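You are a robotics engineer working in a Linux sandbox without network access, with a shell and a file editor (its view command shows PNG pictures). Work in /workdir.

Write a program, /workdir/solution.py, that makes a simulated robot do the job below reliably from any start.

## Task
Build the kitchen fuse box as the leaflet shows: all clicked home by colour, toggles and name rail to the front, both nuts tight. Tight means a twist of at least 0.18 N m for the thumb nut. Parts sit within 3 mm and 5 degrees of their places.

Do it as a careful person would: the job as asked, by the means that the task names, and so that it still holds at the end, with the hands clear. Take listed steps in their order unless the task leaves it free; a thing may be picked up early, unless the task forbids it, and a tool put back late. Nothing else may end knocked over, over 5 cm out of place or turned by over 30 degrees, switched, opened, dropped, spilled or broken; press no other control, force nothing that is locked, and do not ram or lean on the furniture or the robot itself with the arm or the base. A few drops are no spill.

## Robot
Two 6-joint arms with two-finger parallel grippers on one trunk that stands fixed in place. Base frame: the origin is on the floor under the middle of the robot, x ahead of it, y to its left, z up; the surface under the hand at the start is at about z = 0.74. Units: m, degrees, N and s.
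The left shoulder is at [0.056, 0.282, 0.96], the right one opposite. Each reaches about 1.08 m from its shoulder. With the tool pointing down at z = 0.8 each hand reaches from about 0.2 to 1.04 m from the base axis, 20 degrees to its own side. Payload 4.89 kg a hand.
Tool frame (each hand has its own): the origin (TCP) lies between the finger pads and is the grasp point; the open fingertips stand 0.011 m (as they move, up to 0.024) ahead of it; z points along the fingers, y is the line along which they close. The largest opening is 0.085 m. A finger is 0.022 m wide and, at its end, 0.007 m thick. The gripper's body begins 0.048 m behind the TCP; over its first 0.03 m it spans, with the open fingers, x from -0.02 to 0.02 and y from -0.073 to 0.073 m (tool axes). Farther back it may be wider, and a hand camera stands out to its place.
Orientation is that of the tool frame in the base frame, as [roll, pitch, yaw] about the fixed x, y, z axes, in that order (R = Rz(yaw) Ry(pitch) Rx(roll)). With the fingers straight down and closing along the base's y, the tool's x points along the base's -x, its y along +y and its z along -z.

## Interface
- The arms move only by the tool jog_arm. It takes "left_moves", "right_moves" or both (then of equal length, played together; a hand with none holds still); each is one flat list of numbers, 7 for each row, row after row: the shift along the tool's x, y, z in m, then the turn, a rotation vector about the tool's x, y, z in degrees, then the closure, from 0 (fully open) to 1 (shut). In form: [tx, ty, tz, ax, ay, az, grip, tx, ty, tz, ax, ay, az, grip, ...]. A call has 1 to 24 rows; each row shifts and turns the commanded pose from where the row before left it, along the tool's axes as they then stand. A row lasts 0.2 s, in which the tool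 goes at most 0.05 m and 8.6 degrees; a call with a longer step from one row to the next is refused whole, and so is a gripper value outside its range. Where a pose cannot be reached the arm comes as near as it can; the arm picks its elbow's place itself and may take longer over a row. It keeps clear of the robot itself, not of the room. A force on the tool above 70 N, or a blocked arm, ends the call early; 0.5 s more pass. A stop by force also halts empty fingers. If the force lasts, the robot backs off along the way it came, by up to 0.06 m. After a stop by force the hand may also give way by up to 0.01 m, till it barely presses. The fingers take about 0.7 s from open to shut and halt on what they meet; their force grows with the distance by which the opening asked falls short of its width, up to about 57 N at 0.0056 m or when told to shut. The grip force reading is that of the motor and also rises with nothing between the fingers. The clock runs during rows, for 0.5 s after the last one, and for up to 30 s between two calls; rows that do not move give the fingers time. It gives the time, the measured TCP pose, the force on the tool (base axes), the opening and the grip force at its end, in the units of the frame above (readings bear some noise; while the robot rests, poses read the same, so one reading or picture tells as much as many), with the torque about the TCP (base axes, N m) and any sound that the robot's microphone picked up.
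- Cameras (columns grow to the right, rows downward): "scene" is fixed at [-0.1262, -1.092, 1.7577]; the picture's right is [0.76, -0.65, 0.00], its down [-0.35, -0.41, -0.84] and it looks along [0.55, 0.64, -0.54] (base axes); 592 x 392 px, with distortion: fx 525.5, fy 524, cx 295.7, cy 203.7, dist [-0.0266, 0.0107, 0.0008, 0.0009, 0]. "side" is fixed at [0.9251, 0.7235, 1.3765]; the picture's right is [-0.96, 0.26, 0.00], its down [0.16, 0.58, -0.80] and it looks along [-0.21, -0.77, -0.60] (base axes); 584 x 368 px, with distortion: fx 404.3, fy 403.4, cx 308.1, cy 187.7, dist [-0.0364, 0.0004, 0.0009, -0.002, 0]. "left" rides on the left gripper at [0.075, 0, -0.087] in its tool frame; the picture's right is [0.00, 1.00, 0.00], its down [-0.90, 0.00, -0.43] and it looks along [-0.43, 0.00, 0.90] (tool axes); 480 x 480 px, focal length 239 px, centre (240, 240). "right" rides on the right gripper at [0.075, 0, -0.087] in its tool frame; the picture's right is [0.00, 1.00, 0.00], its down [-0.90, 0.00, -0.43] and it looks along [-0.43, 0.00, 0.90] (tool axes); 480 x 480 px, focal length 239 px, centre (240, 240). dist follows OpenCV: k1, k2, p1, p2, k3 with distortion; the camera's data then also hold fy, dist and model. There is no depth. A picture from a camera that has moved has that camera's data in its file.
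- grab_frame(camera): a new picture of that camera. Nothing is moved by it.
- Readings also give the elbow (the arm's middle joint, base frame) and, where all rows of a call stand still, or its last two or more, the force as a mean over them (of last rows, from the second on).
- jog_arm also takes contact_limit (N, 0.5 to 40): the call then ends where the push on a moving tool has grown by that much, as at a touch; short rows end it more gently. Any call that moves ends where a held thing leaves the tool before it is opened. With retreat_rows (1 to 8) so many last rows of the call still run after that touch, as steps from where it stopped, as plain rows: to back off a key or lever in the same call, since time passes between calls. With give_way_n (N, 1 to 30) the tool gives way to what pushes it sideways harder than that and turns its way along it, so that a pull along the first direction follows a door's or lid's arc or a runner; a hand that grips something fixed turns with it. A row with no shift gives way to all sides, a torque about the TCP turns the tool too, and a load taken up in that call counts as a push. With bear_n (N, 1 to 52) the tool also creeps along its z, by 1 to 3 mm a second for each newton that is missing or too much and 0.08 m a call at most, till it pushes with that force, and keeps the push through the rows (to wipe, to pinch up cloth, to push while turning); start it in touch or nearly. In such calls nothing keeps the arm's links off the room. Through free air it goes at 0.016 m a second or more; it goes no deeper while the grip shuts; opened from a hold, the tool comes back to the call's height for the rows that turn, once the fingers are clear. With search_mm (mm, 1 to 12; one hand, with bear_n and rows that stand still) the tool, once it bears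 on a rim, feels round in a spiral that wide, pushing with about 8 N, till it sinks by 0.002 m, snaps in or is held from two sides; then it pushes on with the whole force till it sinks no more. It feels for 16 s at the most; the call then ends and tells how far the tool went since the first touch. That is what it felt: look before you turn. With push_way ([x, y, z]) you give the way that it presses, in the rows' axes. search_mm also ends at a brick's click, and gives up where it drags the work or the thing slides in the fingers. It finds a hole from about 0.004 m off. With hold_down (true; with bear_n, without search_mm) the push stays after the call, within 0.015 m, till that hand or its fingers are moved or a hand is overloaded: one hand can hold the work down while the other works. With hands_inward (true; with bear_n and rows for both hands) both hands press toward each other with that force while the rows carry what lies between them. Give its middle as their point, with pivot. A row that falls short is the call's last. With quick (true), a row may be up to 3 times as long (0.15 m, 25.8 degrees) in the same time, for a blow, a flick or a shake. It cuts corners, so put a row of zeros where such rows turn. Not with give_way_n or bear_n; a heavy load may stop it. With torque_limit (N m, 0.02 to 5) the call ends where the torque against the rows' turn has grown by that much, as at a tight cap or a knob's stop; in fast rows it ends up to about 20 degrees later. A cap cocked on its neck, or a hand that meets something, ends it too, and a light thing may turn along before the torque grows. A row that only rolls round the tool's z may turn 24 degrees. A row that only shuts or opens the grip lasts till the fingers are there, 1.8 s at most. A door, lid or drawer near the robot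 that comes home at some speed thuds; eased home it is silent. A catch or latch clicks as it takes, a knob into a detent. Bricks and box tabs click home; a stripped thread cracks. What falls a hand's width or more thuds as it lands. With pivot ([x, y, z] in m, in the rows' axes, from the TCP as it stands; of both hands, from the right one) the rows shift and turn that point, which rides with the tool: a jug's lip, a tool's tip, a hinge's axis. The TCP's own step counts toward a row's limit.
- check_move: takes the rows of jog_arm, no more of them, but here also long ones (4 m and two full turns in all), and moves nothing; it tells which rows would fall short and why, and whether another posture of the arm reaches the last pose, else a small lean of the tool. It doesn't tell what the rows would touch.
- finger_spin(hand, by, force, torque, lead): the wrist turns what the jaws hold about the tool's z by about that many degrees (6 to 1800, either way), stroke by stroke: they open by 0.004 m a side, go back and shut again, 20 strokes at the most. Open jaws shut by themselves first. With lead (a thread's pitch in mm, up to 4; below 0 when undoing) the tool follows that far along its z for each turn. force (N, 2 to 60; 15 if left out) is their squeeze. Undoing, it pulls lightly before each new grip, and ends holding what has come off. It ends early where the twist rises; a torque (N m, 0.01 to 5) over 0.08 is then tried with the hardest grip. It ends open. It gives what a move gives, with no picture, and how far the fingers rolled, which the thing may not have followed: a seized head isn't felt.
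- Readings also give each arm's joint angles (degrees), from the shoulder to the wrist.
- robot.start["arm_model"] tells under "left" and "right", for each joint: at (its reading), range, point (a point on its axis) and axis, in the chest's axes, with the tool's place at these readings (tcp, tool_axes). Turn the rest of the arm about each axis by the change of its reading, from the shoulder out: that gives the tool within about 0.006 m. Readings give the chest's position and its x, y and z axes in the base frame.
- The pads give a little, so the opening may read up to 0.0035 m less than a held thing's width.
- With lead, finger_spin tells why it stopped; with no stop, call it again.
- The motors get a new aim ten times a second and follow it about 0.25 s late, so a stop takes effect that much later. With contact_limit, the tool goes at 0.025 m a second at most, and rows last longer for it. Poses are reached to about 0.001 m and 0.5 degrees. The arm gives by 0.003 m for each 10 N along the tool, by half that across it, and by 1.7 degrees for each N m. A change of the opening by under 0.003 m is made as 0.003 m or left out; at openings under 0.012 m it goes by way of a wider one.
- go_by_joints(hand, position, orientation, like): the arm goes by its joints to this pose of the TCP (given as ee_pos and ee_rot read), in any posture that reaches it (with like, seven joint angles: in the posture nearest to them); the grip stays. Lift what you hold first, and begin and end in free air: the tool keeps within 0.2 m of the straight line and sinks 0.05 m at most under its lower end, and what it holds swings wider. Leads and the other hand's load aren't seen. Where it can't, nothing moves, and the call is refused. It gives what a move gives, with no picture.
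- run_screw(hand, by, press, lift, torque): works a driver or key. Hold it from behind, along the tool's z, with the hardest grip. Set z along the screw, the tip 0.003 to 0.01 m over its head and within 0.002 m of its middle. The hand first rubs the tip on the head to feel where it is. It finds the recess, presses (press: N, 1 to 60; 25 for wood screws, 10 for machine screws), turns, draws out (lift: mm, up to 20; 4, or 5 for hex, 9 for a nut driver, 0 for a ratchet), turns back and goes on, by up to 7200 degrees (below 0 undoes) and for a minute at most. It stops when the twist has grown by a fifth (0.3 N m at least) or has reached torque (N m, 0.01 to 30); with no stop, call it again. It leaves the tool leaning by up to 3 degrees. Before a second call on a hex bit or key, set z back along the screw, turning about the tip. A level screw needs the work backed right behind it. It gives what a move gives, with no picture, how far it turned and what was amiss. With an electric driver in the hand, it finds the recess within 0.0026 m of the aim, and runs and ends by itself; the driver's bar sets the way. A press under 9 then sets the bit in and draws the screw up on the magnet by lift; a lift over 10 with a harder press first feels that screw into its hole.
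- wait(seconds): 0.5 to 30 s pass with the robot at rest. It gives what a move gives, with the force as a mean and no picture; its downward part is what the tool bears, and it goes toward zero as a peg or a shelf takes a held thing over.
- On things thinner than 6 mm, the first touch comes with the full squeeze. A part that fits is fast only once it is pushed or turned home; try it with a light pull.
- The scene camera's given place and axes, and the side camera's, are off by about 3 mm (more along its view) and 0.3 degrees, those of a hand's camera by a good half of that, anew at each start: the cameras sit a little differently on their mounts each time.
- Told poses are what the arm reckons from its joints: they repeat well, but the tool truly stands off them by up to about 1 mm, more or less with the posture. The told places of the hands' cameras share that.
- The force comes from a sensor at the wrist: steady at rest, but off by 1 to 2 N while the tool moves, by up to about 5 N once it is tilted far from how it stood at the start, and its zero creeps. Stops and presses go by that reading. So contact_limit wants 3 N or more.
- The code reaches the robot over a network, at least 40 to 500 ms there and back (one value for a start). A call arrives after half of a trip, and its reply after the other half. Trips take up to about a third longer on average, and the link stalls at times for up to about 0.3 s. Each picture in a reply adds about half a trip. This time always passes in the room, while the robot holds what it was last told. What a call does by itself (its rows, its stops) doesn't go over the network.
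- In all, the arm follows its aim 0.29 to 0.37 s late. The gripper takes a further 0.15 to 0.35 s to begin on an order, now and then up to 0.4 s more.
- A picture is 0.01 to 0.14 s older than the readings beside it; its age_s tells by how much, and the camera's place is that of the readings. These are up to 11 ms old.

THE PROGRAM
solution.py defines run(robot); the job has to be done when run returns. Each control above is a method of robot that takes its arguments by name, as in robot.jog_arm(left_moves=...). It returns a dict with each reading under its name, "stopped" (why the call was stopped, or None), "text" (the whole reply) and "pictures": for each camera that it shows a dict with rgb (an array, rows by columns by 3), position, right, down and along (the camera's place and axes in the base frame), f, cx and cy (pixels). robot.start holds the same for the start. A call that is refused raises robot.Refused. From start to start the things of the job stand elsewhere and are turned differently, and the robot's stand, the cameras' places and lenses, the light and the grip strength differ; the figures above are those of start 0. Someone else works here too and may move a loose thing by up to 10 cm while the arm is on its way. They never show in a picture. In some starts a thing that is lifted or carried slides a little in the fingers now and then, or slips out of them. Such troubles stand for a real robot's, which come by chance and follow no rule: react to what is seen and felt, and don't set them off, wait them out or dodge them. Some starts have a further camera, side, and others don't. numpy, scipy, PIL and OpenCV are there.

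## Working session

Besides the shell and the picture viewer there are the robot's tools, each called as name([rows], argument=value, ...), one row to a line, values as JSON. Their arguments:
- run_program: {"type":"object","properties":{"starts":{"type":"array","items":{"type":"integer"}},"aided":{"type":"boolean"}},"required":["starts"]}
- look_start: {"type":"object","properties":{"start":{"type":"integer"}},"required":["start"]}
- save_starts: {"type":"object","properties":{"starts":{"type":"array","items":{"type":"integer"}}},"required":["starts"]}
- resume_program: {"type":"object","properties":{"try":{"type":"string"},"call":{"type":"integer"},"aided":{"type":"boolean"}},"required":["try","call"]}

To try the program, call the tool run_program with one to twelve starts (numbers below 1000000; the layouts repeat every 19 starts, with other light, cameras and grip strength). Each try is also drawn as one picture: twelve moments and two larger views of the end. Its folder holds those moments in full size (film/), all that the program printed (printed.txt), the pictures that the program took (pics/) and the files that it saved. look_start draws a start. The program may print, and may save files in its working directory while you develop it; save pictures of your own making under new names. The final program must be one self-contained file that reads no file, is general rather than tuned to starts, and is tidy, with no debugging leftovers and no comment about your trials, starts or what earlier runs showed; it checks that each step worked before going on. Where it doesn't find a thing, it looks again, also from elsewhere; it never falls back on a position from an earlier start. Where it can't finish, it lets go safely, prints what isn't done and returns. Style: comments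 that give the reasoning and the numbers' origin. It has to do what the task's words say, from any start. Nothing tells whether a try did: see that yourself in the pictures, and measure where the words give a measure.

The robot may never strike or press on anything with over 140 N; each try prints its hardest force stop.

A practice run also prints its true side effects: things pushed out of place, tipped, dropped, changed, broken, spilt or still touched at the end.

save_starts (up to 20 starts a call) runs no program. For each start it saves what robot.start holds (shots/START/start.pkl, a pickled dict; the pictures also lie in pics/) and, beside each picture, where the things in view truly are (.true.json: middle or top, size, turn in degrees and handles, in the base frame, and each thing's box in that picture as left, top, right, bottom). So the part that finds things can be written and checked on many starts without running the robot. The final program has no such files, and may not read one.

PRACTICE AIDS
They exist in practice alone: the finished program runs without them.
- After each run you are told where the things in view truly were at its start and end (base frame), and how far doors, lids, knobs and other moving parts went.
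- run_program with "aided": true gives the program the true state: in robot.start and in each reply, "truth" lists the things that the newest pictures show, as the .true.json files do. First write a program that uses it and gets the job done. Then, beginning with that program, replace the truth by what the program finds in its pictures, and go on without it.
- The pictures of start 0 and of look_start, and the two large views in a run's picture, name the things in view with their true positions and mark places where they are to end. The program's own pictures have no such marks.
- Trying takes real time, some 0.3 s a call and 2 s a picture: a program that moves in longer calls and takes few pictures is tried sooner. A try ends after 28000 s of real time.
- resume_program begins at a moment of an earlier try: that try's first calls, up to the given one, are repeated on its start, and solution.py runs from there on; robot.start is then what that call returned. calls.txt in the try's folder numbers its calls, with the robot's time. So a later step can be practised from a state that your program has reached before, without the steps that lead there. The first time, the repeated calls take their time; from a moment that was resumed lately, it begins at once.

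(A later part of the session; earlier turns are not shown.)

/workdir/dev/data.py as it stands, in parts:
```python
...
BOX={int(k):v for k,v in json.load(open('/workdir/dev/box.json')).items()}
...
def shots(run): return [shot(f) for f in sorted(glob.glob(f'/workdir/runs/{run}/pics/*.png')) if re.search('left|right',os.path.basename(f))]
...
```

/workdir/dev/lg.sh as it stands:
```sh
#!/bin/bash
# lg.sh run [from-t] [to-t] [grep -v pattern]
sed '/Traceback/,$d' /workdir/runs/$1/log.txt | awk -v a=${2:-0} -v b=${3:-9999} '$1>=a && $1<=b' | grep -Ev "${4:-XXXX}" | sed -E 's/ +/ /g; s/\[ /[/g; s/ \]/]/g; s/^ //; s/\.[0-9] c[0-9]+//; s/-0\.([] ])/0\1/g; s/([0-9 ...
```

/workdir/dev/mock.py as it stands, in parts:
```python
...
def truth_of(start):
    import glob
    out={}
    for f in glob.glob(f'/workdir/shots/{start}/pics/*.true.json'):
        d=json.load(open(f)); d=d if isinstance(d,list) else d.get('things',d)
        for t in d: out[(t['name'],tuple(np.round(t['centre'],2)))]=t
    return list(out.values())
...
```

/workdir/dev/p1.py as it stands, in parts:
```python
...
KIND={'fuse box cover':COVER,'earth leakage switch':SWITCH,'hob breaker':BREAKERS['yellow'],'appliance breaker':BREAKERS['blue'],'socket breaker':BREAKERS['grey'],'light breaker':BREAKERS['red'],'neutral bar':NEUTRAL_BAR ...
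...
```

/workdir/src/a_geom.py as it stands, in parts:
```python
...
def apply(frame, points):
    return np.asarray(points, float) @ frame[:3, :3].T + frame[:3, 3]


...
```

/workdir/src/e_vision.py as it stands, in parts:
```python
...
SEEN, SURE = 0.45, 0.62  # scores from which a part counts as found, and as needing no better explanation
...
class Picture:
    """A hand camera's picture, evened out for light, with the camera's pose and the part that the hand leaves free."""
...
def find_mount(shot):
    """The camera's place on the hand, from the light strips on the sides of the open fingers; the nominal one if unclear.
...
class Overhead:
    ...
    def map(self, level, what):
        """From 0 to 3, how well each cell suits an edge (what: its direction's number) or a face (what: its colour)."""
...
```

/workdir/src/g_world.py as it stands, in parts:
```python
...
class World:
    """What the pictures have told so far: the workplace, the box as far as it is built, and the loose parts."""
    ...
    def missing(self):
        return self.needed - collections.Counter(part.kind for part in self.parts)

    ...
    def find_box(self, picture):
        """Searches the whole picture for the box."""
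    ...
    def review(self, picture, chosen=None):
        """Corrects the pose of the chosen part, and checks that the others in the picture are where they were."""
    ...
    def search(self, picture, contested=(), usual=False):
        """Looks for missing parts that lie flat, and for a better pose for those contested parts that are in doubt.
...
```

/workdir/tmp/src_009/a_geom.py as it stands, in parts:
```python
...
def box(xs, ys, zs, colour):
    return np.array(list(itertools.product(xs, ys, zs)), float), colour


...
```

```bash
cd /workdir; cat src/h_job.py; cat dev/wrap.py dev/b.sh
```

```text
# ---------------------------------------------------------------------------------------------------- the job

PARK = np.array((430, -620, 1090))  # for the right hand: beside the table, out of the other arm's way
SET_DOWN = [(x, -225, TABLE) for x in (0, -150, 150)]  # the bare table in front of the board, in the box's frame
# Where to look for parts, in the box's frame: the first three views cover the board, the rest also the table.
LOOKOUTS = [(250, 15), (0, 50), (-250, 25), (-270, -90), (0, -130), (250, -130), (200, 130), (-130, 150), (200, -270), (-200, -270)]
SIGHTS = [-Z] + [unit((x, y, -2.4)) for x, y in ((1, 0.9), (1, -0.9), (-1, 0))]  # the ways to look at a fallen part
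TIGHT = 0.27  # N m: half as much again as the task asks for


class Job:
    def __init__(self, robot):
        self.robot, self.world = robot, World()
        self.arms = [Arm(robot, side) for side in ("left", "right")]
        self.arm = self.arms[0]  # the one at work; the other is parked
        self.done = 0  # how many of the steps
        self.touched = None  # the part that the present try has come close to

    # ------------------------------------------------------------ getting about and looking

    def travel(self, goal, opening=None):
        self.arm.travel(goal, self.world.obstacles(self.arm.load), self.world.site, opening)

    def fly(self, goal):
        """Takes the empty hand to a pose, all the way above any part that may lie unseen."""
        arm = self.arm
        above = raised(arm.side, arm.tool, arm.points(), MAT + TALLEST + 18)
        if above is not None and apart(above, arm.tool)[0] > 3:
            arm.line(above, step=30)
        arm.travel(goal, self.world.obstacles(unknown=True), self.world.site, OPEN)

    def park(self):
        self.fly(pose(PARK * mirror(self.arm.side), DOWN))

    def use(self, arm):
        if arm is not self.arm:
            self.park()
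            self.arm = arm

    def picture(self, shot=None):
        """A picture of the working hand's camera. Its first clear one with open fingers tells where that sits."""
        arm = self.arm
        shot = shot or self.robot.grab_frame(camera=arm.side)["pictures"][arm.side]
        if arm.mount is CAMERA and arm.opening > OPEN - 1:
            arm.mount = find_mount(shot)
        picture = Picture(shot, arm.mount, arm.opening)
        arm.locate(picture.tool)
        note(self, picture)  #D
        return picture

    def look_at(self, target, distance, way=-Z):
        """A picture of a point from about that far and along about that way; None if no hand can get there."""
        obstacles = self.world.obstacles(unknown=True)
        views = [(*view_of(arm, obstacles, np.array(target, float), distance, way), arm) for arm in self.arms]
        _, tool, arm = min(views, key=lambda view: view[0] + (0 if view[2] is self.arm else 90))
        if tool is None:
            return None
        self.use(arm)
        self.fly(tool)
        return self.picture()

    def find_box(self):
        world = self.world
        targets = [(740, 0), (880, 0), (560, 0), (700, 220), (700, -220)]
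        for x, y in targets if world.site is None else [world.box.frame[:2, 3]] + targets:
            picture = self.look_at((x, y, MAT), 480 if world.site is None else 380)
            if picture is not None:
                world.find_box(picture)
            if world.box.score:
                if world.site is None:
                    world.site = world.box.frame
                return
        raise GiveUp("the box cannot be found")

    def inspect(self, place):
        """Looks at a place from several sides, for parts that have fallen or been knocked over there."""
        pictures = [picture for picture in (self.look_at((*place, MAT + 20), 270, way) for way in SIGHTS) if picture is not None]
        log('  inspect', apply(inverse(self.world.site), (*place, MAT))[:2], len(pictures))  #D
        if pictures:
            self.world.review(pictures[0])
            self.world.search_closely(pictures, np.array(place))

    def find_parts(self, kind):
        """Looks from one place after another for all that is missing, and most closely for the kind needed next."""
        world = self.world
        lookouts = apply(world.site, [(x, y, 0) for x, y in LOOKOUTS])
        if not self.done and not world.parts:
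            for target in lookouts[:3]:
                picture = self.look_at(target, 320)
                if picture is not None:
                    world.search(picture, world.parts, usual=True)
        for target in [*lookouts[3:], *lookouts[:3]]:
            for _ in range(3):
                if world.leads:
                    self.inspect(world.leads.pop(0))
            picture = self.look_at(target, 270) if world.missing() else None
            if picture is not None:
                world.review(picture)
                world.search(picture, world.parts)
        for target in lookouts:
            if not world.at_hand(kind):
                self.inspect(target[:2])
        world.leads.clear()

    # ------------------------------------------------------------ moving a part

    def free_spots(self, part):
        others = [other.frame[:2, 3] for other in self.world.parts if other is not part]
        return [spot for spot in apply(self.world.site, SET_DOWN) if all(np.linalg.norm(spot[:2] - other) > 120 for other in others)]

    def plan(self, kind, place, unrest):
        """The next move for a step: straight to the place if a grasp allows it, else to a better start."""
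        world = self.world

        def cheapest(parts, targets, box=None, skew=(0, 0)):
            moves = [best_move(self.arms, self.arm, part, targets(part), world.obstacles(part), box, unrest, skew) for part in parts]
            return min((move for move in moves if move), key=lambda move: move.cost, default=None)

        def home(part):
            return [(world.box.frame @ place @ twin, 0) for twin in kind.twins if twin[2, 2] > 0]

        def set_down(part, count=None):
            """Poses on the bare table; the farther a rest is from upright, the more moves it will take yet."""
            rests = part.kind.rests[part.kind is BUSBAR:][:count]  # the busbar stands upright only in its rest
            return [(pose(spot, turn(yaw * Z)) @ rest, 0.04 * np.linalg.norm(spot - part.frame[:3, 3]) + 60 * (1 - rest[2, 2]))
                    for spot in self.free_spots(part) for yaw in ((90, 270) if part.kind is COVER else range(0, 360, 30)) for rest in rests]

        def choices():
            wanted = world.at_hand(kind)
            yield cheapest(wanted, home, world.box.frame)
            yield cheapest(wanted, lambda part: set_down(part, 1))
            yield cheapest(wanted, set_down)
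            for skew in SKEWS:
                yield cheapest(wanted, set_down, skew=skew)
            # Last of all, a neighbour is taken away that hems the part in or, if it is not to be seen, may lie on it.
            gaps = {other: separation(wanted[0], other) if wanted else 100 * (not other.pictures) for other in world.parts if other not in wanted}
            for other in sorted(gaps, key=gaps.get):
                if gaps[other] < 100 and other.kind is not NUT:
                    yield cheapest([other], set_down)

        # A part that has fallen on to the box is in the way of the others.
        strays = [part for part in world.parts if part.kind is not kind and separation(part, world.box) < 3]
        move = cheapest(strays, set_down) or next((move for move in choices() if move), None)
        if move is None:
            raise GiveUp(("no hand can get at the %s" if world.at_hand(kind) else "the %s cannot be found") % kind.name)
        log(' plan', move.part.kind.name, move.arm.side, 'seat' if move.seats else 'put', move.facts, 'lean %.0f %.0f' % (lean_of(move.part.frame @ move.grasp), lean_of(move.target @ move.grasp)), 'w', move.width, move.opening, move.release, 'tip', apply(move.grasp, reach_of_tips(move.width) * Z))  #D
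        return move

    def feel_way(self, goal, what):
        """Goes straight to a pose, slowly and ready to stop at a touch. One stop may be the sensor's noise."""
        for _ in range(2):
            if not self.arm.line(goal, contact_limit=6) or apart(self.arm.tool, goal)[0] < 3:
                return
            log('   touch', apart(self.arm.tool, goal)[0], self.arm.force)  #D
        raise Trouble("something is in the way " + what)

    def pick(self, move):
        self.use(move.arm)
        arm, world, part, planned = self.arm, self.world, move.part, move.part.frame
        self.travel(backed(planned @ move.approach, STANDOFF), move.opening)
        picture = self.picture()
        world.review(picture, part)
        if world.leads or part.score < SURE:
            world.search(picture, [part])
        distance, angle = apart(planned, part.frame)
        if world.leads or part not in world.parts or distance > 6 or angle > 7:
            raise Changed("things round the %s are not as they were seen" % part.kind.name)
        goal, self.touched = part.frame @ move.approach, part
        if distance > 1.5 or angle > 2:
            arm.line(backed(goal, STANDOFF - 15))
        self.feel_way(goal, "of the fingers")
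        arm.set_opening(0)
        log('   shut', arm.opening, arm.force)  #D
        if not move.width - 3.8 < arm.opening < move.width + 2.5:
            raise Trouble("the fingers have missed the %s" % part.kind.name)
        # Shutting has centred the part between the pads and set it square to them.
        hold = inverse(arm.tool) @ part.frame
        hold = turned(hold, np.degrees(np.cross(hold[:3, :3] @ move.grasp[:3, 1], Y)), 15 * Z)
        arm.load, arm.width, part.pictures = part, move.width, []
        arm.hold = shifted(hold, -apply(hold, move.grasp[:3, 3])[1] * Y)
        lifted = shifted(arm.tool, HOVER * Z)
        if arm.line(lifted, contact_limit=9) and arm.line(lifted, contact_limit=9):  # the first stop may be its weight
            arm.load = None
            raise Trouble("the %s cannot be lifted" % part.kind.name)

    def check_hold(self, picture):
        """Corrects the load's pose in the fingers. Returns whether it has slid."""
        arm, part = self.arm, self.arm.load
        score, _, frame = fit_held(picture, part.kind, part.frame, self.world.scene(part))
        distance, angle = apart(part.frame, frame)
        if score < 0.2:
            raise Trouble("the %s does not sit in the fingers as it did" % part.kind.name)
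        arm.hold, part.frame = inverse(arm.tool) @ frame, frame
        return distance > 2.5 or angle > 4

    def let_go(self, opening):
        self.arm.load = None
        self.arm.set_opening(opening)
        self.arm.line(backed(self.arm.tool, RETREAT), step=16)

    def lower(self, goal):
        """Lowers the load toward a pose till it stands. A touch that comes early, as after a slide, has to come twice."""
        arm = self.arm
        for _ in range(4):
            height = arm.tool[2, 3]
            if not arm.line(shifted(goal, -7 * Z), contact_limit=4) or not goal[2, 3] + 3 < arm.tool[2, 3] < height - 1.5:
                return

    def put(self, target, opening):
        """Sets the load down on the table."""
        arm, part = self.arm, self.arm.load
        self.travel(shifted(target, HOVER * Z) @ inverse(arm.hold))
        self.lower(target @ inverse(arm.hold))
        log('   put', (part.frame - target)[:3, 3], arm.force)  #D
        self.let_go(opening)
        part.frame = pose((*part.frame[:2, 3], target[2, 3]), target[:3, :3])

    def press(self, forces, unloaded):
        """Pushes straight down, harder step by step till a click is heard, and takes the push off again.

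        The arm gives by 0.53 mm a newton along the tool; across it, 0.2 mm a newton keep side forces small.
        """
        arm, start, ordered = self.arm, self.arm.tool, np.zeros(3)
        for force in forces:
            if arm.clicked():
                break
            lack, along = force * Z - (arm.force - unloaded), arm.tool[:3, 2]
            step = -0.2 * lack - 0.33 * along * (along @ lack)
            if arm.shift(step):
                raise Trouble("the push was stopped")
            ordered += step
            log('   press', force, arm.force - unloaded, (arm.tool - start)[:3, 3], arm.heard)  #D
        arm.shift((arm.tool - start)[:3, 3] - ordered, step=9)

    def seat(self, move, place):
        """Brings the load into its place, with a look at both of them before each stretch of the way."""
        arm, world, part, kind = self.arm, self.world, move.part, move.part.kind
        spot = min((place @ twin for twin in kind.twins), key=lambda spot: apart(world.box.frame @ spot, move.target)[1])

        def tool_at(offset):
            return world.box.frame @ shifted(spot, offset) @ inverse(arm.hold)

        def gap():
            return (inverse(world.box.frame) @ part.frame)[2, 3] - spot[2, 3]

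        def aim(offset):
            picture = self.picture()
            world.follow_box(picture)
            if self.check_hold(picture):
                joints = joints_for(arm.side, tool_at(0))
                if not in_range(joints, 0.5) or room_at(world.obstacles(part), *posture(arm.side, joints), hand_points(round(arm.opening))) < 0.5:
                    raise Changed("the %s has slid too far in the fingers" % kind.name)
            for _ in range(2):
                if np.linalg.norm((tool_at(offset) - arm.tool)[:3, 3] * (1, 1, 0.2)) > 0.45:
                    self.feel_way(tool_at(offset), "of the " + kind.name)

        hover = kind.entry[-1]
        self.travel(tool_at(kind.entry[0]))
        aim(kind.entry[0])
        for offset in kind.entry[1:]:
            self.feel_way(tool_at(offset), "of the " + kind.name)
        for nudge in ((0, 0, 0), (0, 0, 0), (1, 1, 0), (-1, -1, 0)):
            aim(hover + nudge)
            arm.rest()
            unloaded, arm.heard = arm.force, ""
            arm.line(tool_at(np.add(nudge, -4 * Z)), contact_limit=4)
            log('   contact', (inverse(world.box.frame) @ part.frame - spot)[:3, 3], arm.force - unloaded)  #D
            if gap() > kind.caught:
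                why = arm.rest(bear_n=9, search_mm=3, push_way=(-arm.tool[2, :3]).tolist())
                log('   searched', (inverse(world.box.frame) @ part.frame - spot)[:3, 3], why)  #D
            if gap() < kind.caught and self.make_fast(kind, gap, unloaded):
                break
            if arm.line(tool_at(hover), contact_limit=12):
                arm.load = None
                raise Trouble("the %s is jammed" % kind.name)
        else:
            raise Trouble("the %s does not go into its place" % kind.name)
        if kind is NUT:
            self.screw_down(place)
        self.let_go(move.release)
        self.picture()  #D
        world.build_in(part, self.check_cover(part, place) if kind is COVER else place)

    def make_fast(self, kind, gap, unloaded):
        """Pushes a part home that is caught in its place. Returns whether that has worked."""
        arm = self.arm
        if kind is NUT:
            return True
        if kind is COVER:  # it has no catch and only has to sit on the plate
            self.press((6, 12), unloaded)
            return gap() < 2.5
        self.press((14, 26, 37, 47, 56, 58), unloaded)  # the task gives 5 to 45 N for such fits
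        # Unheard, it counts as home only if it withstands a light pull.
        return arm.clicked() or (gap() < 1.5 and bool(arm.shift(6 * Z, contact_limit=3.5)) and gap() < 2)

    def check_cover(self, part, place):
        """The cover's true pose on the box, as its holes leave it some play."""
        world = self.world
        score, _, part.frame = fitted([self.picture()], COVER, part.frame, world.scene(part), (2, 2, 2, 1, 1, 1), 5)
        found = inverse(world.box.frame) @ part.frame
        log('   cover %.2f' % score, (found - place)[:3, 3], turn_of(found))  #D
        distance, angle = apart(found, place)
        if score < 0.3 or distance > 4.5 or angle > 3:
            raise Trouble("the cover does not sit right")
        return shifted(place, (found - place)[:3, 3] * (1, 1, 0))

    def screw_down(self, place):
        arm, nut = self.arm, self.arm.load
        sense = np.sign(joints_for(arm.side, arm.tool @ pose(rotation=turn(Z)))[5] - joints_for(arm.side, arm.tool)[5])
        axis, final = apply(nut.frame, NUT.centre), (self.world.box.frame @ place)[2, 3]
        height, arm.load = axis[2] - 7 - final, None
        loose = 1 - 36 / OPEN
        arm.set_opening(36)
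        upright = turned(arm.tool, np.degrees(np.cross(arm.tool[:3, 2], -Z)), axis)
        arm.line(pose((*axis[:2], final + height + 7 + reach_of_tips(27)), upright[:3, :3]))
        log('   nut', height, arm.tool[:3, 3] - axis, arm.torque)  #D
        turned_by = 0
        for stroke in range(14):
            back = -166 - sense * joints_for(arm.side, arm.tool)[5]
            count = int(abs(back) / 23.9) + 1
            arm.send([[0, 0, 0, 0, 0, 0, loose]] + [[0, 0, 0, 0, 0, back / count, loose]] * count + [[0, 0, 0, 0, 0, 0, loose], [0, 0, 0, 0, 0, 0, 1], [0, 0, 0.92, 0, 0, 0, 1]])
            arm.closure = 1
            log('   regrip', arm.opening, arm.force, arm.torque, arm.tool[:3, 3] - axis)  #D
            before = joints_for(arm.side, arm.tool)[5]
            rate = 23.7 if turned_by < (min(height, 7.9) - 2.2) * 360 else 5
            if rate == 5 and place[0, 3] > 0:
                for i in range(3):
                    r = self.robot.finger_spin(hand=arm.side, by=900, force=30, torque=TIGHT, lead=1.0); arm.read(r)
                    log('   spin', r['text'].splitlines()[-2:], r['stopped'], [l for l in r['text'].splitlines() if 'roll' in l or 'heard' in l], arm.tool[:3, 3] - axis)
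                    self.picture()
                    if r['stopped']: break
                arm.set_opening(36); j = sense * joints_for(arm.side, arm.tool)[5]
                if j > 100: arm.send([[0, 0, 0, 0, 0, -20, loose]] * 5)
                arm.set_opening(0); stopped = True
            else:
                stopped = arm.send([[0, 0, 0, 0, 0, rate, 1]] * int(332 / rate), torque_limit=0.08)
            turned_by += sense * (joints_for(arm.side, arm.tool)[5] - before)
            log('   stroke', turned_by, stopped, arm.force, arm.torque, arm.tool[:3, 3] - axis, arm.heard)  #D
            self.picture()  #D
            if stopped:
                for i in range(25):
                    arm.send([[0, 0, 0, 0, 0, 1.5, 1]])
                    log('   tighten', joints_for(arm.side, arm.tool)[5], arm.torque.round(3).tolist(), arm.heard)  #D
                    if arm.torque[2] > 0.4 or abs(joints_for(arm.side, arm.tool)[5]) > 172:
                        break
                if arm.torque[2] > 0.3:
                    return
        raise Trouble("the nut does not get tight")

    # ------------------------------------------------------------ the steps

    def set_aside(self, rotation):
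        """Puts the load down on the bare table, turned as it was meant to be."""
        arm, part = self.arm, self.arm.load
        corners, centre = part.kind.bulk.corners @ rotation.T, rotation @ part.kind.centre
        targets = [pose(spot - (*centre[:2], corners[:, 2].min()), rotation) for spot in self.free_spots(part)]
        target = next((target for target in targets if reachable(arm.side, target @ inverse(arm.hold), 0.5)), None)
        if target is None:
            raise GiveUp("there is no place to put the %s down" % part.kind.name)
        self.put(target, arm.width + 8)

    def recover(self, move):
        """Leaves the hand empty and clear of things after a try that has failed. What it has touched is looked for anew."""
        arm, world = self.arm, self.world
        for _ in range(3):
            try:
                if arm.load is not None:
                    self.set_aside(move.target[:3, :3])
                elif arm.opening > 3 and self.touched is not None:
                    self.let_go(min(OPEN, arm.opening + 8 * (arm.closure == 1)))
                break
            except Trouble as trouble:
                log('TROUBLE again', trouble)  #D
        if arm.load is not None:
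            raise GiveUp("the %s cannot be put down" % arm.load.kind.name)
        if self.touched in world.parts:
            world.lose(self.touched)

    def fit_in(self, kind, place):
        """One of the leaflet's steps. The unrest grows with each plan that has failed."""
        world, unrest = self.world, 0
        for _ in range(20):
            move = self.touched = None
            try:
                if not world.box.score:
                    self.find_box()
                if world.leads or not world.at_hand(kind):
                    self.find_parts(kind)
                move = self.plan(kind, place, unrest)
                self.pick(move)
                if move.seats:
                    return self.seat(move, place)
                self.put(move.target, move.release)
            except Trouble as trouble:
                print("Trying again:", trouble)
                log('TROUBLE', trouble)  #D
                unrest += 0 if isinstance(trouble, Changed) else 6
                self.recover(move)
        raise GiveUp("the %s could not be fitted" % kind.name)

    def build(self):
        for self.arm in self.arms:
            self.picture(self.robot.start["pictures"][self.arm.side])
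            if self.arm is self.arms[0]:
                self.park()
        for kind, place in STEPS:
            log('STEP', kind.name)  #D
            self.fit_in(kind, pose(place))
            self.done += 1

    def withdraw(self):
        """Gets the hand clear; what it still holds is first lowered till it stands on something."""
        arm = self.arm
        if arm.load is not None:
            with contextlib.suppress(Trouble):
                self.lower(shifted(arm.tool, (MAT + TABLE - apply(arm.load.frame, arm.load.kind.bulk.corners)[:, 2].min()) * Z))
            self.let_go(min(OPEN, arm.width + 8))
        self.park()


def run(robot):
    job = Job(robot)
    try:
        job.build()
        print("The fuse box is built.")
    except (GiveUp, Trouble, robot.Refused) as reason:
        print("Not done: %s. Still to fit: %s." % (reason, ", ".join(kind.name for kind, _ in STEPS[job.done:])))
    with contextlib.suppress(Trouble, robot.Refused):
        job.withdraw()


# ---- dev logging
import time as _time, traceback as _tb
np.set_printoptions(precision=2, suppress=True, linewidth=200)
_LIMIT = 950
_S = dict(t=0, calls=0, truth=None, pics=2, out=None)
def log(*a):
    if a[0] == 'TROUBLE': _S['tr'] = _S.get('tr', 0) + 1
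    if _S['out'] is None: _S['out'] = open('log.txt', 'w')
    print('%6.1f c%d' % (_S['t'], _S['calls']), *[round(float(x), 2) if isinstance(x, (float, np.floating)) else x for x in a], file=_S['out'], flush=True)
_NAMES = {'cover': 'fuse box cover', 'yellow breaker': 'hob breaker', 'blue breaker': 'appliance breaker', 'grey breaker': 'socket breaker', 'red breaker': 'light breaker', 'busbar': 'comb busbar'}
def note(job, picture):
    import pickle
    arm = job.arm; w = job.world
    st = dict(side=arm.side, mount=arm.mount, opening=arm.opening, site=w.site, box=w.box.frame, done=job.done, load=arm.load and arm.load.kind.name, hold=arm.hold,
              parts=[(p.kind.name, p.frame) for p in w.parts], truth=_S['truth'], t=_S['t'], pic=_S['pics'], tool=picture.tool)
    with open('notes.pkl', 'ab') as f: pickle.dump(st, f)
    msg = ''
    if arm.load is not None and _S['truth']:
        k = arm.load.kind; mid = apply(arm.load.frame, k.shape.middle)
        c = [t for t in _S['truth'] if t['name'] == _NAMES.get(k.name, k.name)]
        if c:
            t = min(c, key=lambda t: np.linalg.norm(np.array(t['centre']) * 1000 - mid))
            msg = ('true-est', arm.tool[:3, :3].T @ (np.array(t['centre']) * 1000 - mid), 'tilt', t['tilt'])
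    log('  pic', _S['pics'], arm.side, *msg)
class _Spy:
    def __init__(s, r): s.r = r; s.start = r.start; s.Refused = r.Refused
    def __getattr__(s, n):
        def f(**k):
            if _S['t'] > _LIMIT or _S.get('tr', 0) > 7: raise SystemError('dev limit')
            r = getattr(s.r, n)(**k); _S['calls'] += 1
            if 't' in r: _S['t'] = r['t']
            if n == 'grab_frame': _S['truth'] = r.get('truth'); _S['pics'] += 1
            if r.get('stopped') and 'changed by as much' not in r['stopped']: log('  STOP', r['stopped'])
            if 'heard' in r.get('text', '') and 'snap' not in r['text']: log('  HEARD', [l for l in r['text'].splitlines() if 'heard' in l])
            return r
        return f
_run = run
def run(robot):
    try: _run(_Spy(robot))
    except Exception: log(_tb.format_exc()); print(_tb.format_exc()[-100:])
    log('END cpu', _time.process_time())
#!/bin/bash
# b.sh extra-files... : all of src + extras -> solution.py
cd /workdir; cat src/*.py "$@" > solution.py
```

```bash
cd /workdir; cat dev/p1.py; cat dev/ov.py; cat dev/data.py; cat dev/w1.py; cat dev/mock.py; ls runs shots | head -80
```

```text
# planner over all layouts, kinematic only
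from v2 import *
g=load('[a-h]_*.py'); globals().update(g)
import data; CAR=[]; data.LAST['log']=lambda *a: (CAR.append(a[1]) if a[0]=='   carry' else None, print(*a) if V else None)
from mock import Mock
KIND={'fuse box cover':COVER,'earth leakage switch':SWITCH,'hob breaker':BREAKERS['yellow'],'appliance breaker':BREAKERS['blue'],'socket breaker':BREAKERS['grey'],'light breaker':BREAKERS['red'],'neutral bar':NEUTRAL_BAR,'earth bar':EARTH_BAR,'comb busbar':BUSBAR,'thumb nut':NUT}
V=len(sys.argv)>2
def setup(L,flip):
    m=Mock(L); job=Job(m); w=job.world; w.site=w.box.frame=pose((*BOX[L],MAT),turn(-90*Z)); w.box.score=1; seen=[]
    for t in truth_of(L):
        if t['name'] not in KIND: continue
        k=KIND[t['name']]; c=np.array(t['centre'])*1000
        if any(np.linalg.norm(c-s)<5 for s in seen): continue
        seen.append(c)
        if t['tilt']<30: f=pose(rotation=turn(t['yaw']*Z))
        else:
            r=k.rests[1]; long=r[:3,1] if k is SWITCH else r[:3,0]
            f=pose(rotation=turn((t['yaw']+(90 if k is SWITCH else 0)+180*flip-np.degrees(np.arctan2(long[1],long[0])))*Z)@r[:3,:3])
        f=shifted(f,c-apply(f,k.shape.middle)); low=apply(f,k.shape.corners)[:,2].min()
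        if k is not BUSBAR: f=shifted(f,((MAT if low>745 else MAT+TABLE)-low)*Z)
        w.parts.append(Part(k,f,1))
    return m,job
if __name__=='__main__':
 for L in map(int,sys.argv[1].split(',')):
  for flip in(0,1):
    m,job=setup(L,flip); w=job.world; out=[]; t0=time.time()
    job.park(); job.arm=job.arms[1]
    try:
      for kind,place in STEPS:
        o=''
        for n in range(6):
            mv=job.plan(kind,pose(place),0); job.use(mv.arm); arm=job.arm; part=mv.part
            o+=f"{arm.side[0].upper()}{lean_of(part.frame@mv.grasp):.0f}/{lean_of(mv.target@mv.grasp):.0f}({mv.cost:.0f})"+(mv.facts.split(')')[0]+')' if not mv.facts.startswith('(0, 0)') else '')+('' if part.kind is kind else '!'+part.kind.name)
            job.travel(backed(part.frame@mv.approach,STANDOFF),mv.opening); arm.line(part.frame@mv.approach); arm.set_opening(mv.width); arm.load,arm.hold,arm.width=part,inverse(mv.grasp),mv.width
            arm.line(shifted(arm.tool,HOVER*Z)); job.travel(shifted(mv.target,w.site[:3,:3]@kind.entry[0] if mv.seats else HOVER*Z)@mv.grasp); arm.line(mv.target@mv.grasp); job.let_go(mv.release); o+=str(CAR[-1]).replace(' ','').replace('(','[').replace(')',']'); part.frame=mv.target
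            if mv.seats: w.build_in(part,pose(place)); break
        else: o+='FAIL'
        out.append(o)
    except Exception as e:
        out.append('EXC '+repr(e))
        if V: raise
    print(L,flip,'t=%.0f cpu=%.0f'%(m.t,time.time()-t0),' '.join(out),flush=True)
# ov.py run pic[,pic..] kind : overlay of the believed pose on the pictures (note taken BEFORE the fit of that picture; 'n' uses next note)
from p1 import *
ALL={k.name:k for k in KIND.values()}
def notes(run):
    out=[]; f=open(f'/workdir/runs/{run}/notes.pkl','rb')
    while True:
        try: out.append(pickle.load(f))
        except EOFError: return out
def pics(run):
    N=notes(run); S=shots(run); S=[s for s in S if not os.path.basename(s['file']).startswith('000')]
    return {n['pic']:(n,S[n['pic']-3]) for n in N[2:]}
def world_of(n):
    w=World(); w.site=n['site']; w.box.frame=n['box']
    for k,pl in STEPS[:n['done']]:
        p=Part(k,None,1); w.parts.append(p); w.build_in(p,pose(pl))
    w.parts=[Part(ALL[k],f,1) for k,f in n['parts']]; return w
def zoom(pic,items,centre,half=70,z=4,raw=None):
    u=np.clip(np.round(pic.project(np.array([centre]))[0]).astype(int),half,480-half); o=u-half
    im=np.clip(255*(pic.rgb/255.).clip(0,2)**0.7,0,255).astype(np.uint8)[o[1]:o[1]+2*half,o[0]:o[0]+2*half]; im=cv2.resize(im,None,fx=z,fy=z,interpolation=cv2.INTER_CUBIC)
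    for shape,frame,scene,col in items:
        ch,_=outline(pic,shape,frame,scene)
        for q in pic.project(apply(frame,shape.edge_points[ch])): cv2.circle(im,tuple(np.round((q-o+0.5)*z-0.5).astype(int).tolist()),1,col,-1)
    return im
def true_of(n,kind,near):
    c=[np.array(t['centre'])*1000 for t in n['truth'] or [] if KIND.get(t['name']) is kind]
    return min(c,key=lambda c:np.linalg.norm(c-near)) if c else None
if __name__=='__main__':
    ims=[]
    for spec in sys.argv[1:]:
        run,k,name=spec.split(':'); n,s=pics(run)[int(k)]; w=world_of(n); pic=Picture(s,n['mount'],n['opening'])
        cand=[p for p in w.parts if p.kind.name.startswith(name)]; part=min(cand,key=lambda p:np.linalg.norm(p.frame[:3,3]-pic.tool[:3,3])); scene=w.scene(part)
        mid=apply(part.frame,part.kind.shape.middle); t=true_of(n,part.kind,mid)
        if n['load']: res=fit_held(pic,part.kind,part.frame,scene)
        else: res=fit_lying(pic,part.kind,part.frame,scene,7)
        tight=judged(pic,part.kind,fit(pic,part.kind.shape,part.frame,scene,(8,8,.7,.4,.4,8),7),scene)
        print(spec,'prior',t-mid,'res %.2f'%res[0],t-apply(res[2],part.kind.shape.middle),'tight %.2f'%tight[0],t-apply(tight[2],part.kind.shape.middle),np.array(data.LAST['judged'].last))
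        ims.append(zoom(pic,[(part.kind.shape,tight[2],scene,(255,0,255))],mid))
    sheet(ims,3)
import glob,json,pickle,cv2,numpy as np,os,re
from mock import truth_of
BOX={int(k):v for k,v in json.load(open('/workdir/dev/box.json')).items()}
def shot(f):
    f=os.path.splitext(f)[0]; d=json.load(open(f+'.json')); d={k:(np.array(v) if isinstance(v,list) else v) for k,v in d.items()}
    d['rgb']=cv2.imread(f+'.png')[...,::-1].copy(); d['side']='left' if f.endswith('left') else 'right'; d['file']=f; return d
def shots(run): return [shot(f) for f in sorted(glob.glob(f'/workdir/runs/{run}/pics/*.png')) if re.search('left|right',os.path.basename(f))]
SURVEYS=sorted(int(d.split('start')[1]) for d in glob.glob('/workdir/runs/007_*'))
def sheet(ims,cols,scale=1,name='/workdir/tmp/v.png'):
    ims=[cv2.resize(np.ascontiguousarray(i),None,fx=scale,fy=scale,interpolation=cv2.INTER_AREA if scale<1 else cv2.INTER_CUBIC) for i in ims]
    h=max(i.shape[0] for i in ims); w=max(i.shape[1] for i in ims); out=np.zeros((h*-(-len(ims)//cols),w*cols,3),np.uint8)
    for k,i in enumerate(ims): out[k//cols*h:k//cols*h+i.shape[0],k%cols*w:k%cols*w+i.shape[1]]=i
    cv2.imwrite(name,out[...,::-1])
def load(pattern='[a-z]_*.py'):
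    g={'log':lambda *a:None,'__name__':'builtins'}
    for f in sorted(glob.glob('/workdir/src/'+pattern)): exec(compile(open(f).read(),f,'exec'),g)
    class G(dict): pass
    global LAST; LAST=g
    return {k:v for k,v in g.items() if not k.startswith('__')}
from p1 import *
for s in map(int,sys.argv[1].split(',')):
    S=shots(f'007_start{s}'); M={p['side']:find_mount(p) for p in S[:2]}; w=World(); t=time.time()
    P=[Picture(p,M[p['side']],85) for p in S]
    w.find_box(P[2]); w.site=w.box.frame; out=f'{s} box {w.box.score:.2f} {w.box.frame[:2,3]-BOX[s%19]}'
    for k in (3,4,5,9):
        if w.missing(SURE): w.search(P[k])
        out+=f' m{sum(w.missing().values())}/{sum(w.missing(SURE).values())}'
    T=[(KIND[t['name']],np.array(t['centre'])*1000) for t in truth_of(s%19) if t['name'] in KIND]
    for p in w.parts:
        d=min(np.linalg.norm(apply(p.frame,p.kind.shape.middle)-c) for k,c in T if k is p.kind)
        if d>4 or p.score<SURE: out+=f' [{p.kind.name} {p.score:.2f} d{d:.0f}]'
    print(out,[k.name for k in w.missing()],'%.0fs'%(time.time()-t),flush=True)
"""Kinematic stand-in for the robot: no physics, blank pictures."""
import pickle,json,numpy as np
from scipy.spatial.transform import Rotation as R_
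def truth_of(start):
    import glob
    out={}
    for f in glob.glob(f'/workdir/shots/{start}/pics/*.true.json'):
        d=json.load(open(f)); d=d if isinstance(d,list) else d.get('things',d)
        for t in d: out[(t['name'],tuple(np.round(t['centre'],2)))]=t
    return list(out.values())
class Mock:
    class Refused(Exception): pass
    def __init__(s,start):
        s.start=pickle.load(open(f'/workdir/shots/{start}/start.pkl','rb')); s.start['truth']=truth_of(start); s.t=0; s.calls=0
        s.T={h:(np.array(s.start[h+'_ee_pos']),R_.from_euler('xyz',s.start[h+'_ee_rot'],degrees=True).as_matrix()) for h in('left','right')}
        s.w={'left':.085,'right':.085}
    def reply(s):
        r=dict(stopped=None,text='',t=s.t,truth=s.start['truth'])
        for h,(p,R) in s.T.items():
            r.update({h+'_ee_pos':p.round(4).tolist(),h+'_ee_rot':R_.from_matrix(R).as_euler('xyz',degrees=True).round(1).tolist(),h+'_contact_force':[0,0,0],h+'_moment':[0,0,0],h+'_opening':s.w[h]})
        return r
    def jog_arm(s,**k):
        s.calls+=1
        for h in s.T:
            rows=np.reshape(k.get(h+'_moves',[]),(-1,7)); assert len(rows)<=24
            for r in rows:
                assert np.linalg.norm(r[:3])<=.05 and (np.linalg.norm(r[3:6])<=8.6 or not r[:5].any() and abs(r[5])<=24) and 0<=r[6]<=1,r
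                p,R=s.T[h]; s.T[h]=(p+R@r[:3],R@R_.from_rotvec(r[3:6],degrees=True).as_matrix()); s.w[h]=.085*(1-r[6]); s.t+=.2
        s.t+=.8
        return s.reply()
    def grab_frame(s,camera):
        r=dict(text='',stopped=None,truth=s.start['truth']); r['pictures']={camera:s.start['pictures'][camera]}; s.t+=.4; return r
runs:
002_start0
003_start0
004_start2
005_start2
005_start3
007_start19
007_start20
007_start23
007_start24
007_start25
007_start26
007_start27
007_start28
007_start30
007_start33
007_start35
007_start36
008_start38
008_start40
008_start44
008_start47
009_start51
009_start56
009_start57
009_start59
009_start63
009_start66
010_start0

shots:
0
1
10
11
12
13
14
15
16
17
18
2
3
4
5
6
7
8
9
```

```bash
cd /workdir/dev; export OMP_NUM_THREADS=1 OPENBLAS_NUM_THREADS=1
cat > w1.py <<'E'
from p1 import *
for s in map(int,sys.argv[1].split(',')):
    S=shots(f'007_start{s}'); M={p['side']:find_mount(p) for p in S[:2]}; w=World(); t=time.time()
    P=[Picture(p,M[p['side']],85) for p in S]
    w.find_box(P[2]); w.site=w.box.frame; out=f'{s} box {w.box.score:.2f} {w.box.frame[:2,3]-BOX[s%19]}'
    for k in (3,4,5):
        w.search([P[k]][0],w.parts,usual=True)
        out+=f' m{sum(w.missing().values())}'
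    if w.missing(): w.review(P[9]); w.search(P[9],w.parts); out+=f' m{sum(w.missing().values())}'
    T=[(KIND[t['name']],np.array(t['centre'])*1000) for t in truth_of(s%19) if t['name'] in KIND]
    for p in w.parts:
        d=min(np.linalg.norm(apply(p.frame,p.kind.shape.middle)-c) for k,c in T if k is p.kind)
        if d>4 or p.score<SURE: out+=f' [{p.kind.name} {p.score:.2f} d{d:.0f}]'
    print(out,[k.name for k in w.missing()],len(w.leads),'%.0fs'%(time.time()-t),flush=True)
E
cat v2.py | head -20
(timeout 550 python p1.py 0,1,2,3,4,5,6,7,8,9,10,11,12,13,14,15,16,17,18 > ../tmp/p1.txt 2>&1 &) ; timeout 550 python w1.py 19,20,23,24,25,26,27,28,30,33,35,36
```

```text
from data import *
import time,sys
globals().update(load('[a-e]_*.py')); np.set_printoptions(precision=1,suppress=True,linewidth=170)
KIND={'fuse box cover':COVER,'earth leakage switch':SWITCH,'hob breaker':BREAKERS['yellow'],'appliance breaker':BREAKERS['blue'],'socket breaker':BREAKERS['grey'],'light breaker':BREAKERS['red'],'neutral bar':NEUTRAL_BAR,'earth bar':EARTH_BAR,'comb busbar':BUSBAR,'thumb nut':NUT,'fuse box base':BASE}
def truths(s):
    T=[(KIND[t['name']],np.array(t['centre'])*1000) for t in truth_of(s%19) if t['name'] in KIND and t['name']!='fuse box base']
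    return T+[(BASE,np.array([*BOX[s%19],800.]))]
def draw(pic,items):
    im=np.clip(255*(pic.rgb/255.).clip(0,2)**0.7,0,255).astype(np.uint8); im=cv2.resize(im,None,fx=2,fy=2,interpolation=cv2.INTER_CUBIC)
    for kind,frame,scene,txt in items:
        ch,_=outline(pic,kind.shape,frame,scene)
        for u in pic.project(apply(frame,kind.shape.edge_points[ch])): cv2.circle(im,tuple(np.round(u*2+0.5).astype(int).tolist()),0,(255,0,255),-1)
        cv2.putText(im,txt,tuple(np.round(pic.project(apply(frame,kind.shape.middle)[None])[0]*2).astype(int).tolist()),0,0.5,(255,255,0),1)
    return im
if __name__=='__main__':
  rows=[]
  for s in map(int,sys.argv[1].split(',')):
    S=shots(f'007_start{s}'); M={p['side']:find_mount(p) for p in S[:2]}; T=truths(s); B=pose((*BOX[s%19],750.8),turn(-90*Z))
    for k in map(int,sys.argv[2].split(',')):
        p=S[k]; t=time.time(); pic=Picture(p,M[p['side']],85); c=apply(B,[(-410,-250,0),(410,215,0)]); o=Overhead(pic,c.min(0),c.max(0),750.8); items=[]; tm=0
19 box 0.81 [0.9 0.8] m7 m4 m4 m1 [busbar 0.50 d4] ['cover'] 0 13s
20 box 0.83 [-0.5  0.7] m6 m5 m5 m1 [busbar 0.54 d5] ['earth bar'] 0 12s
23 box 0.83 [-0.3 -1.9] m7 m6 m6 m0 [earth leakage switch 0.55 d363] [] 0 15s
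24 box 0.80 [-0.1 -2.2] m7 m6 m5 m2 ['earth bar', 'cover'] 0 14s
25 box 0.78 [0.9 0.2] m6 m6 m4 m3 ['earth bar', 'earth leakage switch', 'busbar'] 1 16s
26 box 0.76 [-0.2 -1.3] m6 m5 m5 m2 ['busbar', 'cover'] 0 10s
27 box 0.77 [1.4 1.4] m6 m4 m4 m0 [earth bar 0.73 d7] [busbar 0.55 d7] [] 0 12s
28 box 0.80 [-1.8 -0.6] m6 m4 m2 m1 ['busbar'] 0 13s
30 box 0.80 [-0.8 -2.1] m7 m5 m3 m2 ['earth leakage switch', 'busbar'] 1 16s
33 box 0.74 [ 1.3 -1.1] m7 m6 m5 m3 [neutral bar 0.60 d2] [busbar 0.59 d2] [earth leakage switch 0.45 d574] ['yellow breaker', 'grey breaker', 'cover'] 0 19s
35 box 0.80 [ 0.4 -1.5] m6 m5 m2 m2 ['earth leakage switch', 'grey breaker'] 2 13s
36 box 0.80 [ 2.2 -1.1] m6 m5 m5 m3 ['earth bar', 'busbar', 'cover'] 0 11s
```

```bash
cd /workdir/dev; export OMP_NUM_THREADS=1 OPENBLAS_NUM_THREADS=1
cat ../tmp/p1.txt | cut -c1-420; ./lg.sh 009_start51 0 30 xxxx | head -40
```

```text
0 0 t=296 cpu=15 L40/50(146)[38,78]L0/0(22)[31,65] L10/10(115)[30,68]L40/50(99)[22,25]L0/0(22)[24,65] L60/30(131)[35,50] R0/0(54)[32,92] R0/0(20)[27,50] R0/0(22)[24,50] R0/0(20)[25,50] R0/0(37)[30,50] R0/0(21)[23,50] L0/0(52)[27,92] L0/0(22)[26,118] L0/0(30)[13,118] L0/0(32)[39,118]
0 1 t=316 cpu=12 R10/10(114)[28,52]R60/30(98)[27,28]R0/0(22)[25,65] R10/10(114)[31,68]R40/50(99)[26,27]R0/0(22)[28,68] R30/60(87)[26,49]R0/0(19)[41,50] R0/0(21)[32,92] R0/0(20)[27,50] R0/0(22)[24,50] R0/0(20)[25,50] R0/0(37)[30,50] R0/0(21)[23,50] L0/0(52)[27,92] L0/0(22)[26,118] L0/0(30)[13,118] L0/0(32)[39,118]
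1 0 t=305 cpu=10 R30/60(117)[44,58]R0/0(23)[32,65] L0/0(136)[45,81]L60/30(96)[26,25]L0/0(23)[27,68] L60/30(139)[35,70] R0/0(54)[32,92] R0/0(20)[27,50] R0/0(22)[23,50] R0/0(20)[25,50] R0/0(37)[30,50] R0/0(22)[23,50] L0/0(52)[27,92] L0/0(22)[26,118] L0/0(29)[12,118] L0/0(31)[39,118]
1 1 t=335 cpu=12 R0/0(103)[30,65]R60/30(96)[26,26]R0/0(23)[25,65] L0/0(134)[45,81]L40/50(98)[26,26]L0/0(22)[28,68] R30/60(124)[27,46]R0/0(19)[41,50] R0/0(21)[32,92] R0/0(20)[27,50] R0/0(22)[23,50] R0/0(20)[25,50] R0/0(37)[30,50] R0/0(22)[23,50] L0/0(52)[27,92] L0/0(22)[26,118] L0/0(29)[12,118] L0/0(31)[39,118]
2 0 t=253 cpu=9 R0/0(19)[13,58] R0/0(104)[30,100]R40/50(99)[28,31]R0/0(22)[28,68] R0/0(12)[24,50] R0/0(24)[33,92] R0/0(20)[27,50] R0/0(21)[24,50] R0/0(21)[26,50] R0/0(40)[31,50] R0/0(21)[23,50] R0/0(23)[29,92] R0/0(37)[30,118] R0/0(29)[15,118] R0/0(30)[37,118]
2 1 t=251 cpu=9 R0/0(19)[13,58] R0/0(106)[30,103]R40/50(100)[22,24]R0/0(22)[32,68] R0/0(12)[24,50] R0/0(24)[33,92] R0/0(20)[27,50] R0/0(21)[24,50] R0/0(21)[26,50] R0/0(40)[31,50] R0/0(21)[23,50] R0/0(23)[29,92] R0/0(37)[30,118] R0/0(29)[15,118] R0/0(30)[37,118]
3 0 t=303 cpu=10 R10/10(111)[30,69]R40/50(97)[23,27]R0/0(23)[27,65] R30/30(143)[35,103]R30/60(109)[24,29]R0/0(22)[28,68] R0/0(12)[23,50] R0/0(24)[32,92] R0/0(20)[27,50] R0/0(21)[24,50] R0/0(20)[25,50] R0/0(40)[30,50] R0/0(21)[23,50] R0/0(30)[30,92] L0/0(53)[25,118] L0/0(30)[12,118] L0/0(32)[43,118]
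3 1 t=284 cpu=10 R30/60(118)[41,55]R0/0(21)[27,65] R30/30(144)[35,103]R40/50(99)[25,27]R0/0(21)[24,68] R0/0(12)[23,50] R0/0(24)[32,92] R0/0(20)[27,50] R0/0(21)[24,50] R0/0(20)[25,50] R0/0(40)[30,50] R0/0(21)[23,50] R0/0(30)[30,92] L0/0(53)[25,118] L0/0(30)[12,118] L0/0(32)[43,118]
4 0 t=337 cpu=11 R10/10(112)[27,62]R40/50(97)[23,26]R0/0(22)[26,65] R20/20(127)[33,68]L40/50(128)[23,27]R0/0(51)[28,68] R40/50(90)[31,52]R0/0(17)[37,50] R0/0(24)[32,92] R0/0(20)[28,50] R0/0(21)[23,50] R0/0(20)[26,50] R0/0(40)[30,50] R0/0(21)[22,50] L0/0(53)[28,92] L0/0(22)None L0/0(30)[13,118] R0/0(62)[35,118]
4 1 t=324 cpu=12 R10/10(109)[28,65]R60/30(96)[22,17]R0/0(22)[26,65] R20/20(128)[31,68]R40/50(98)[26,27]R0/0(22)[28,68] R50/40(73)[34,40]R0/0(20)[45,50] R0/0(21)[32,92] R0/0(20)[28,50] R0/0(21)[23,50] R0/0(20)[26,50] R0/0(37)[30,50] R0/0(21)[22,50] L0/0(53)[28,92] L0/0(22)None L0/0(30)[13,118] R0/0(62)[35,118]
5 0 t=342 cpu=13 R20/20(130)!earth leakage switch[33,65]R10/10(110)[33,64]R40/50(98)[21,24]R0/0(22)[28,65] L0/0(137)[40,68]L40/50(99)[26,31]L0/0(21)[28,68] L40/50(68)[24,38]L0/0(13)[21,50] R0/0(54)[32,92] R0/0(20)[27,50] R0/0(22)[23,50] R0/0(20)[25,50] R0/0(37)[30,50] R0/0(22)[23,50] L0/0(53)[27,92] L0/0(22)[26,118] L0/0(29)[12,118] L0/0(31)[38,118]
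5 1 t=330 cpu=10 R30/60(118)[46,63]R0/0(23)[32,65] L0/0(136)[31,93]R30/60(133)[25,23]R0/0(22)[32,68] R40/50(92)[54,64]R0/0(17)[33,50] R0/0(24)[32,92] R0/0(20)[27,50] R0/0(22)[23,50] R0/0(20)[25,50] R0/0(41)[30,50] R0/0(22)[23,50] L0/0(53)[27,92] L0/0(22)[26,118] L0/0(29)[12,118] L0/0(31)[38,118]
6 0 t=299 cpu=10 R0/0(100)[26,68]R40/50(100)[24,27]R0/0(22)[33,65] R40/50(105)[26,27]R0/0(24)[26,65] R40/50(85)[28,52]R0/0(17)[37,50] R0/0(24)[33,92] R0/0(20)[27,50] R0/0(21)[24,50] R0/0(21)[26,50] R0/0(40)[31,50] R0/0(21)[23,50] R0/0(23)[29,92] R0/0(37)[30,118] R0/0(29)[14,118] R0/0(30)[40,118]
6 1 t=305 cpu=12 R0/0(100)[31,68]R0/0(81)[8,11]R0/0(81)[8,11]R0/0(81)[8,11]R0/0(81)[8,11]R0/0(81)[8,11]FAIL R40/50(105)[28,26]R0/0(21)[26,65] R30/60(88)NoneR0/0(13)[15,50] R0/0(21)[33,92] R0/0(20)[27,50] R0/0(21)[24,50] R0/0(21)[26,50] R0/0(37)[31,50] R0/0(21)[23,50] R0/0(23)[29,92] R0/0(37)[30,118] R0/0(29)[14,118] R0/0(30)[40,118]
7 0 t=343 cpu=12 R40/40(165)[30,65]R30/60(108)[24,29]L0/0(52)[27,65] L10/10(109)(-10, 0)[35,103]L40/50(99)[25,26]L0/0(22)[28,68] L0/0(96)[24,82]L40/50(67)[22,37]L0/0(13)[25,50] R10/10(80)[31,92] R0/0(35)[27,50] R0/0(23)[24,50] R0/0(20)[25,50] R0/0(38)[30,50] R0/0(22)[22,50] L0/0(52)[27,92] L0/0(22)[25,118] L0/0(29)[12,118] L0/0(31)[38,118]
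0 pic 2 left
3 pic 2 right
3 STEP neutral bar
5 pic 3 right
5 find_box 0.83 1.0 [806.2 -1.66 750.7]
8 pic 4 right
8 found grey breaker 0.8 [259.49 78.81 36.0] up [0 0 1]
8 found grey breaker 0.7 [375 -51.79 36.1] up [0 0 1]
8 found earth leakage switch 0.7 [199.2 -51.66 36.0] up [0 0 1]
8 found blue breaker 0.7 [189.58 79.01 36.0] up [0 0 1]
8 found yellow breaker 0.7 [329.95 78.76 36.0] up [0 0 1]
8 found red breaker 0.7 [321.6 -51.81 36.0] up [0 0 1]
8 found blue breaker 0.7 [269.3 -51.7 36.0] up [0 0 1]
8 found neutral bar 0.6 [31.64 150.44 7] up [0 1 0]
8 found earth bar 0.5 [-81.57 145.4 7.0] up [0 1 0]
13 pic 5 right
13 found cover 0.8 [-276.96 89.78 36.3] up [0 0 1]
13 found earth bar 0.7 [-91.26 147.62 7] up [0 1 0]
13 found neutral bar 0.7 [31.97 152.01 7.0] up [0 1 0]
25 pic 6 left
25 found thumb nut 0.7 [-192.2 -98.52 7.0] up [0 0 1]
25 found thumb nut 0.6 [-175.8 -38.51 7.0] up [0 0 1]
25 found busbar 0.4 [-285.5 -75.59 25.1] up [0.04 0.09 1]
25 plan neutral bar left put (0, 0) cost 138 tests 63/7056 room 2.8 2.8 zone 1 lean 30 30 w 70.0 85.0 80 tip [0 1.35 8.2]
29 pic 7 left
29 review neutral bar 0.69 1.0 [0.08 0 0.0] [0 0.0 -0.1]
```

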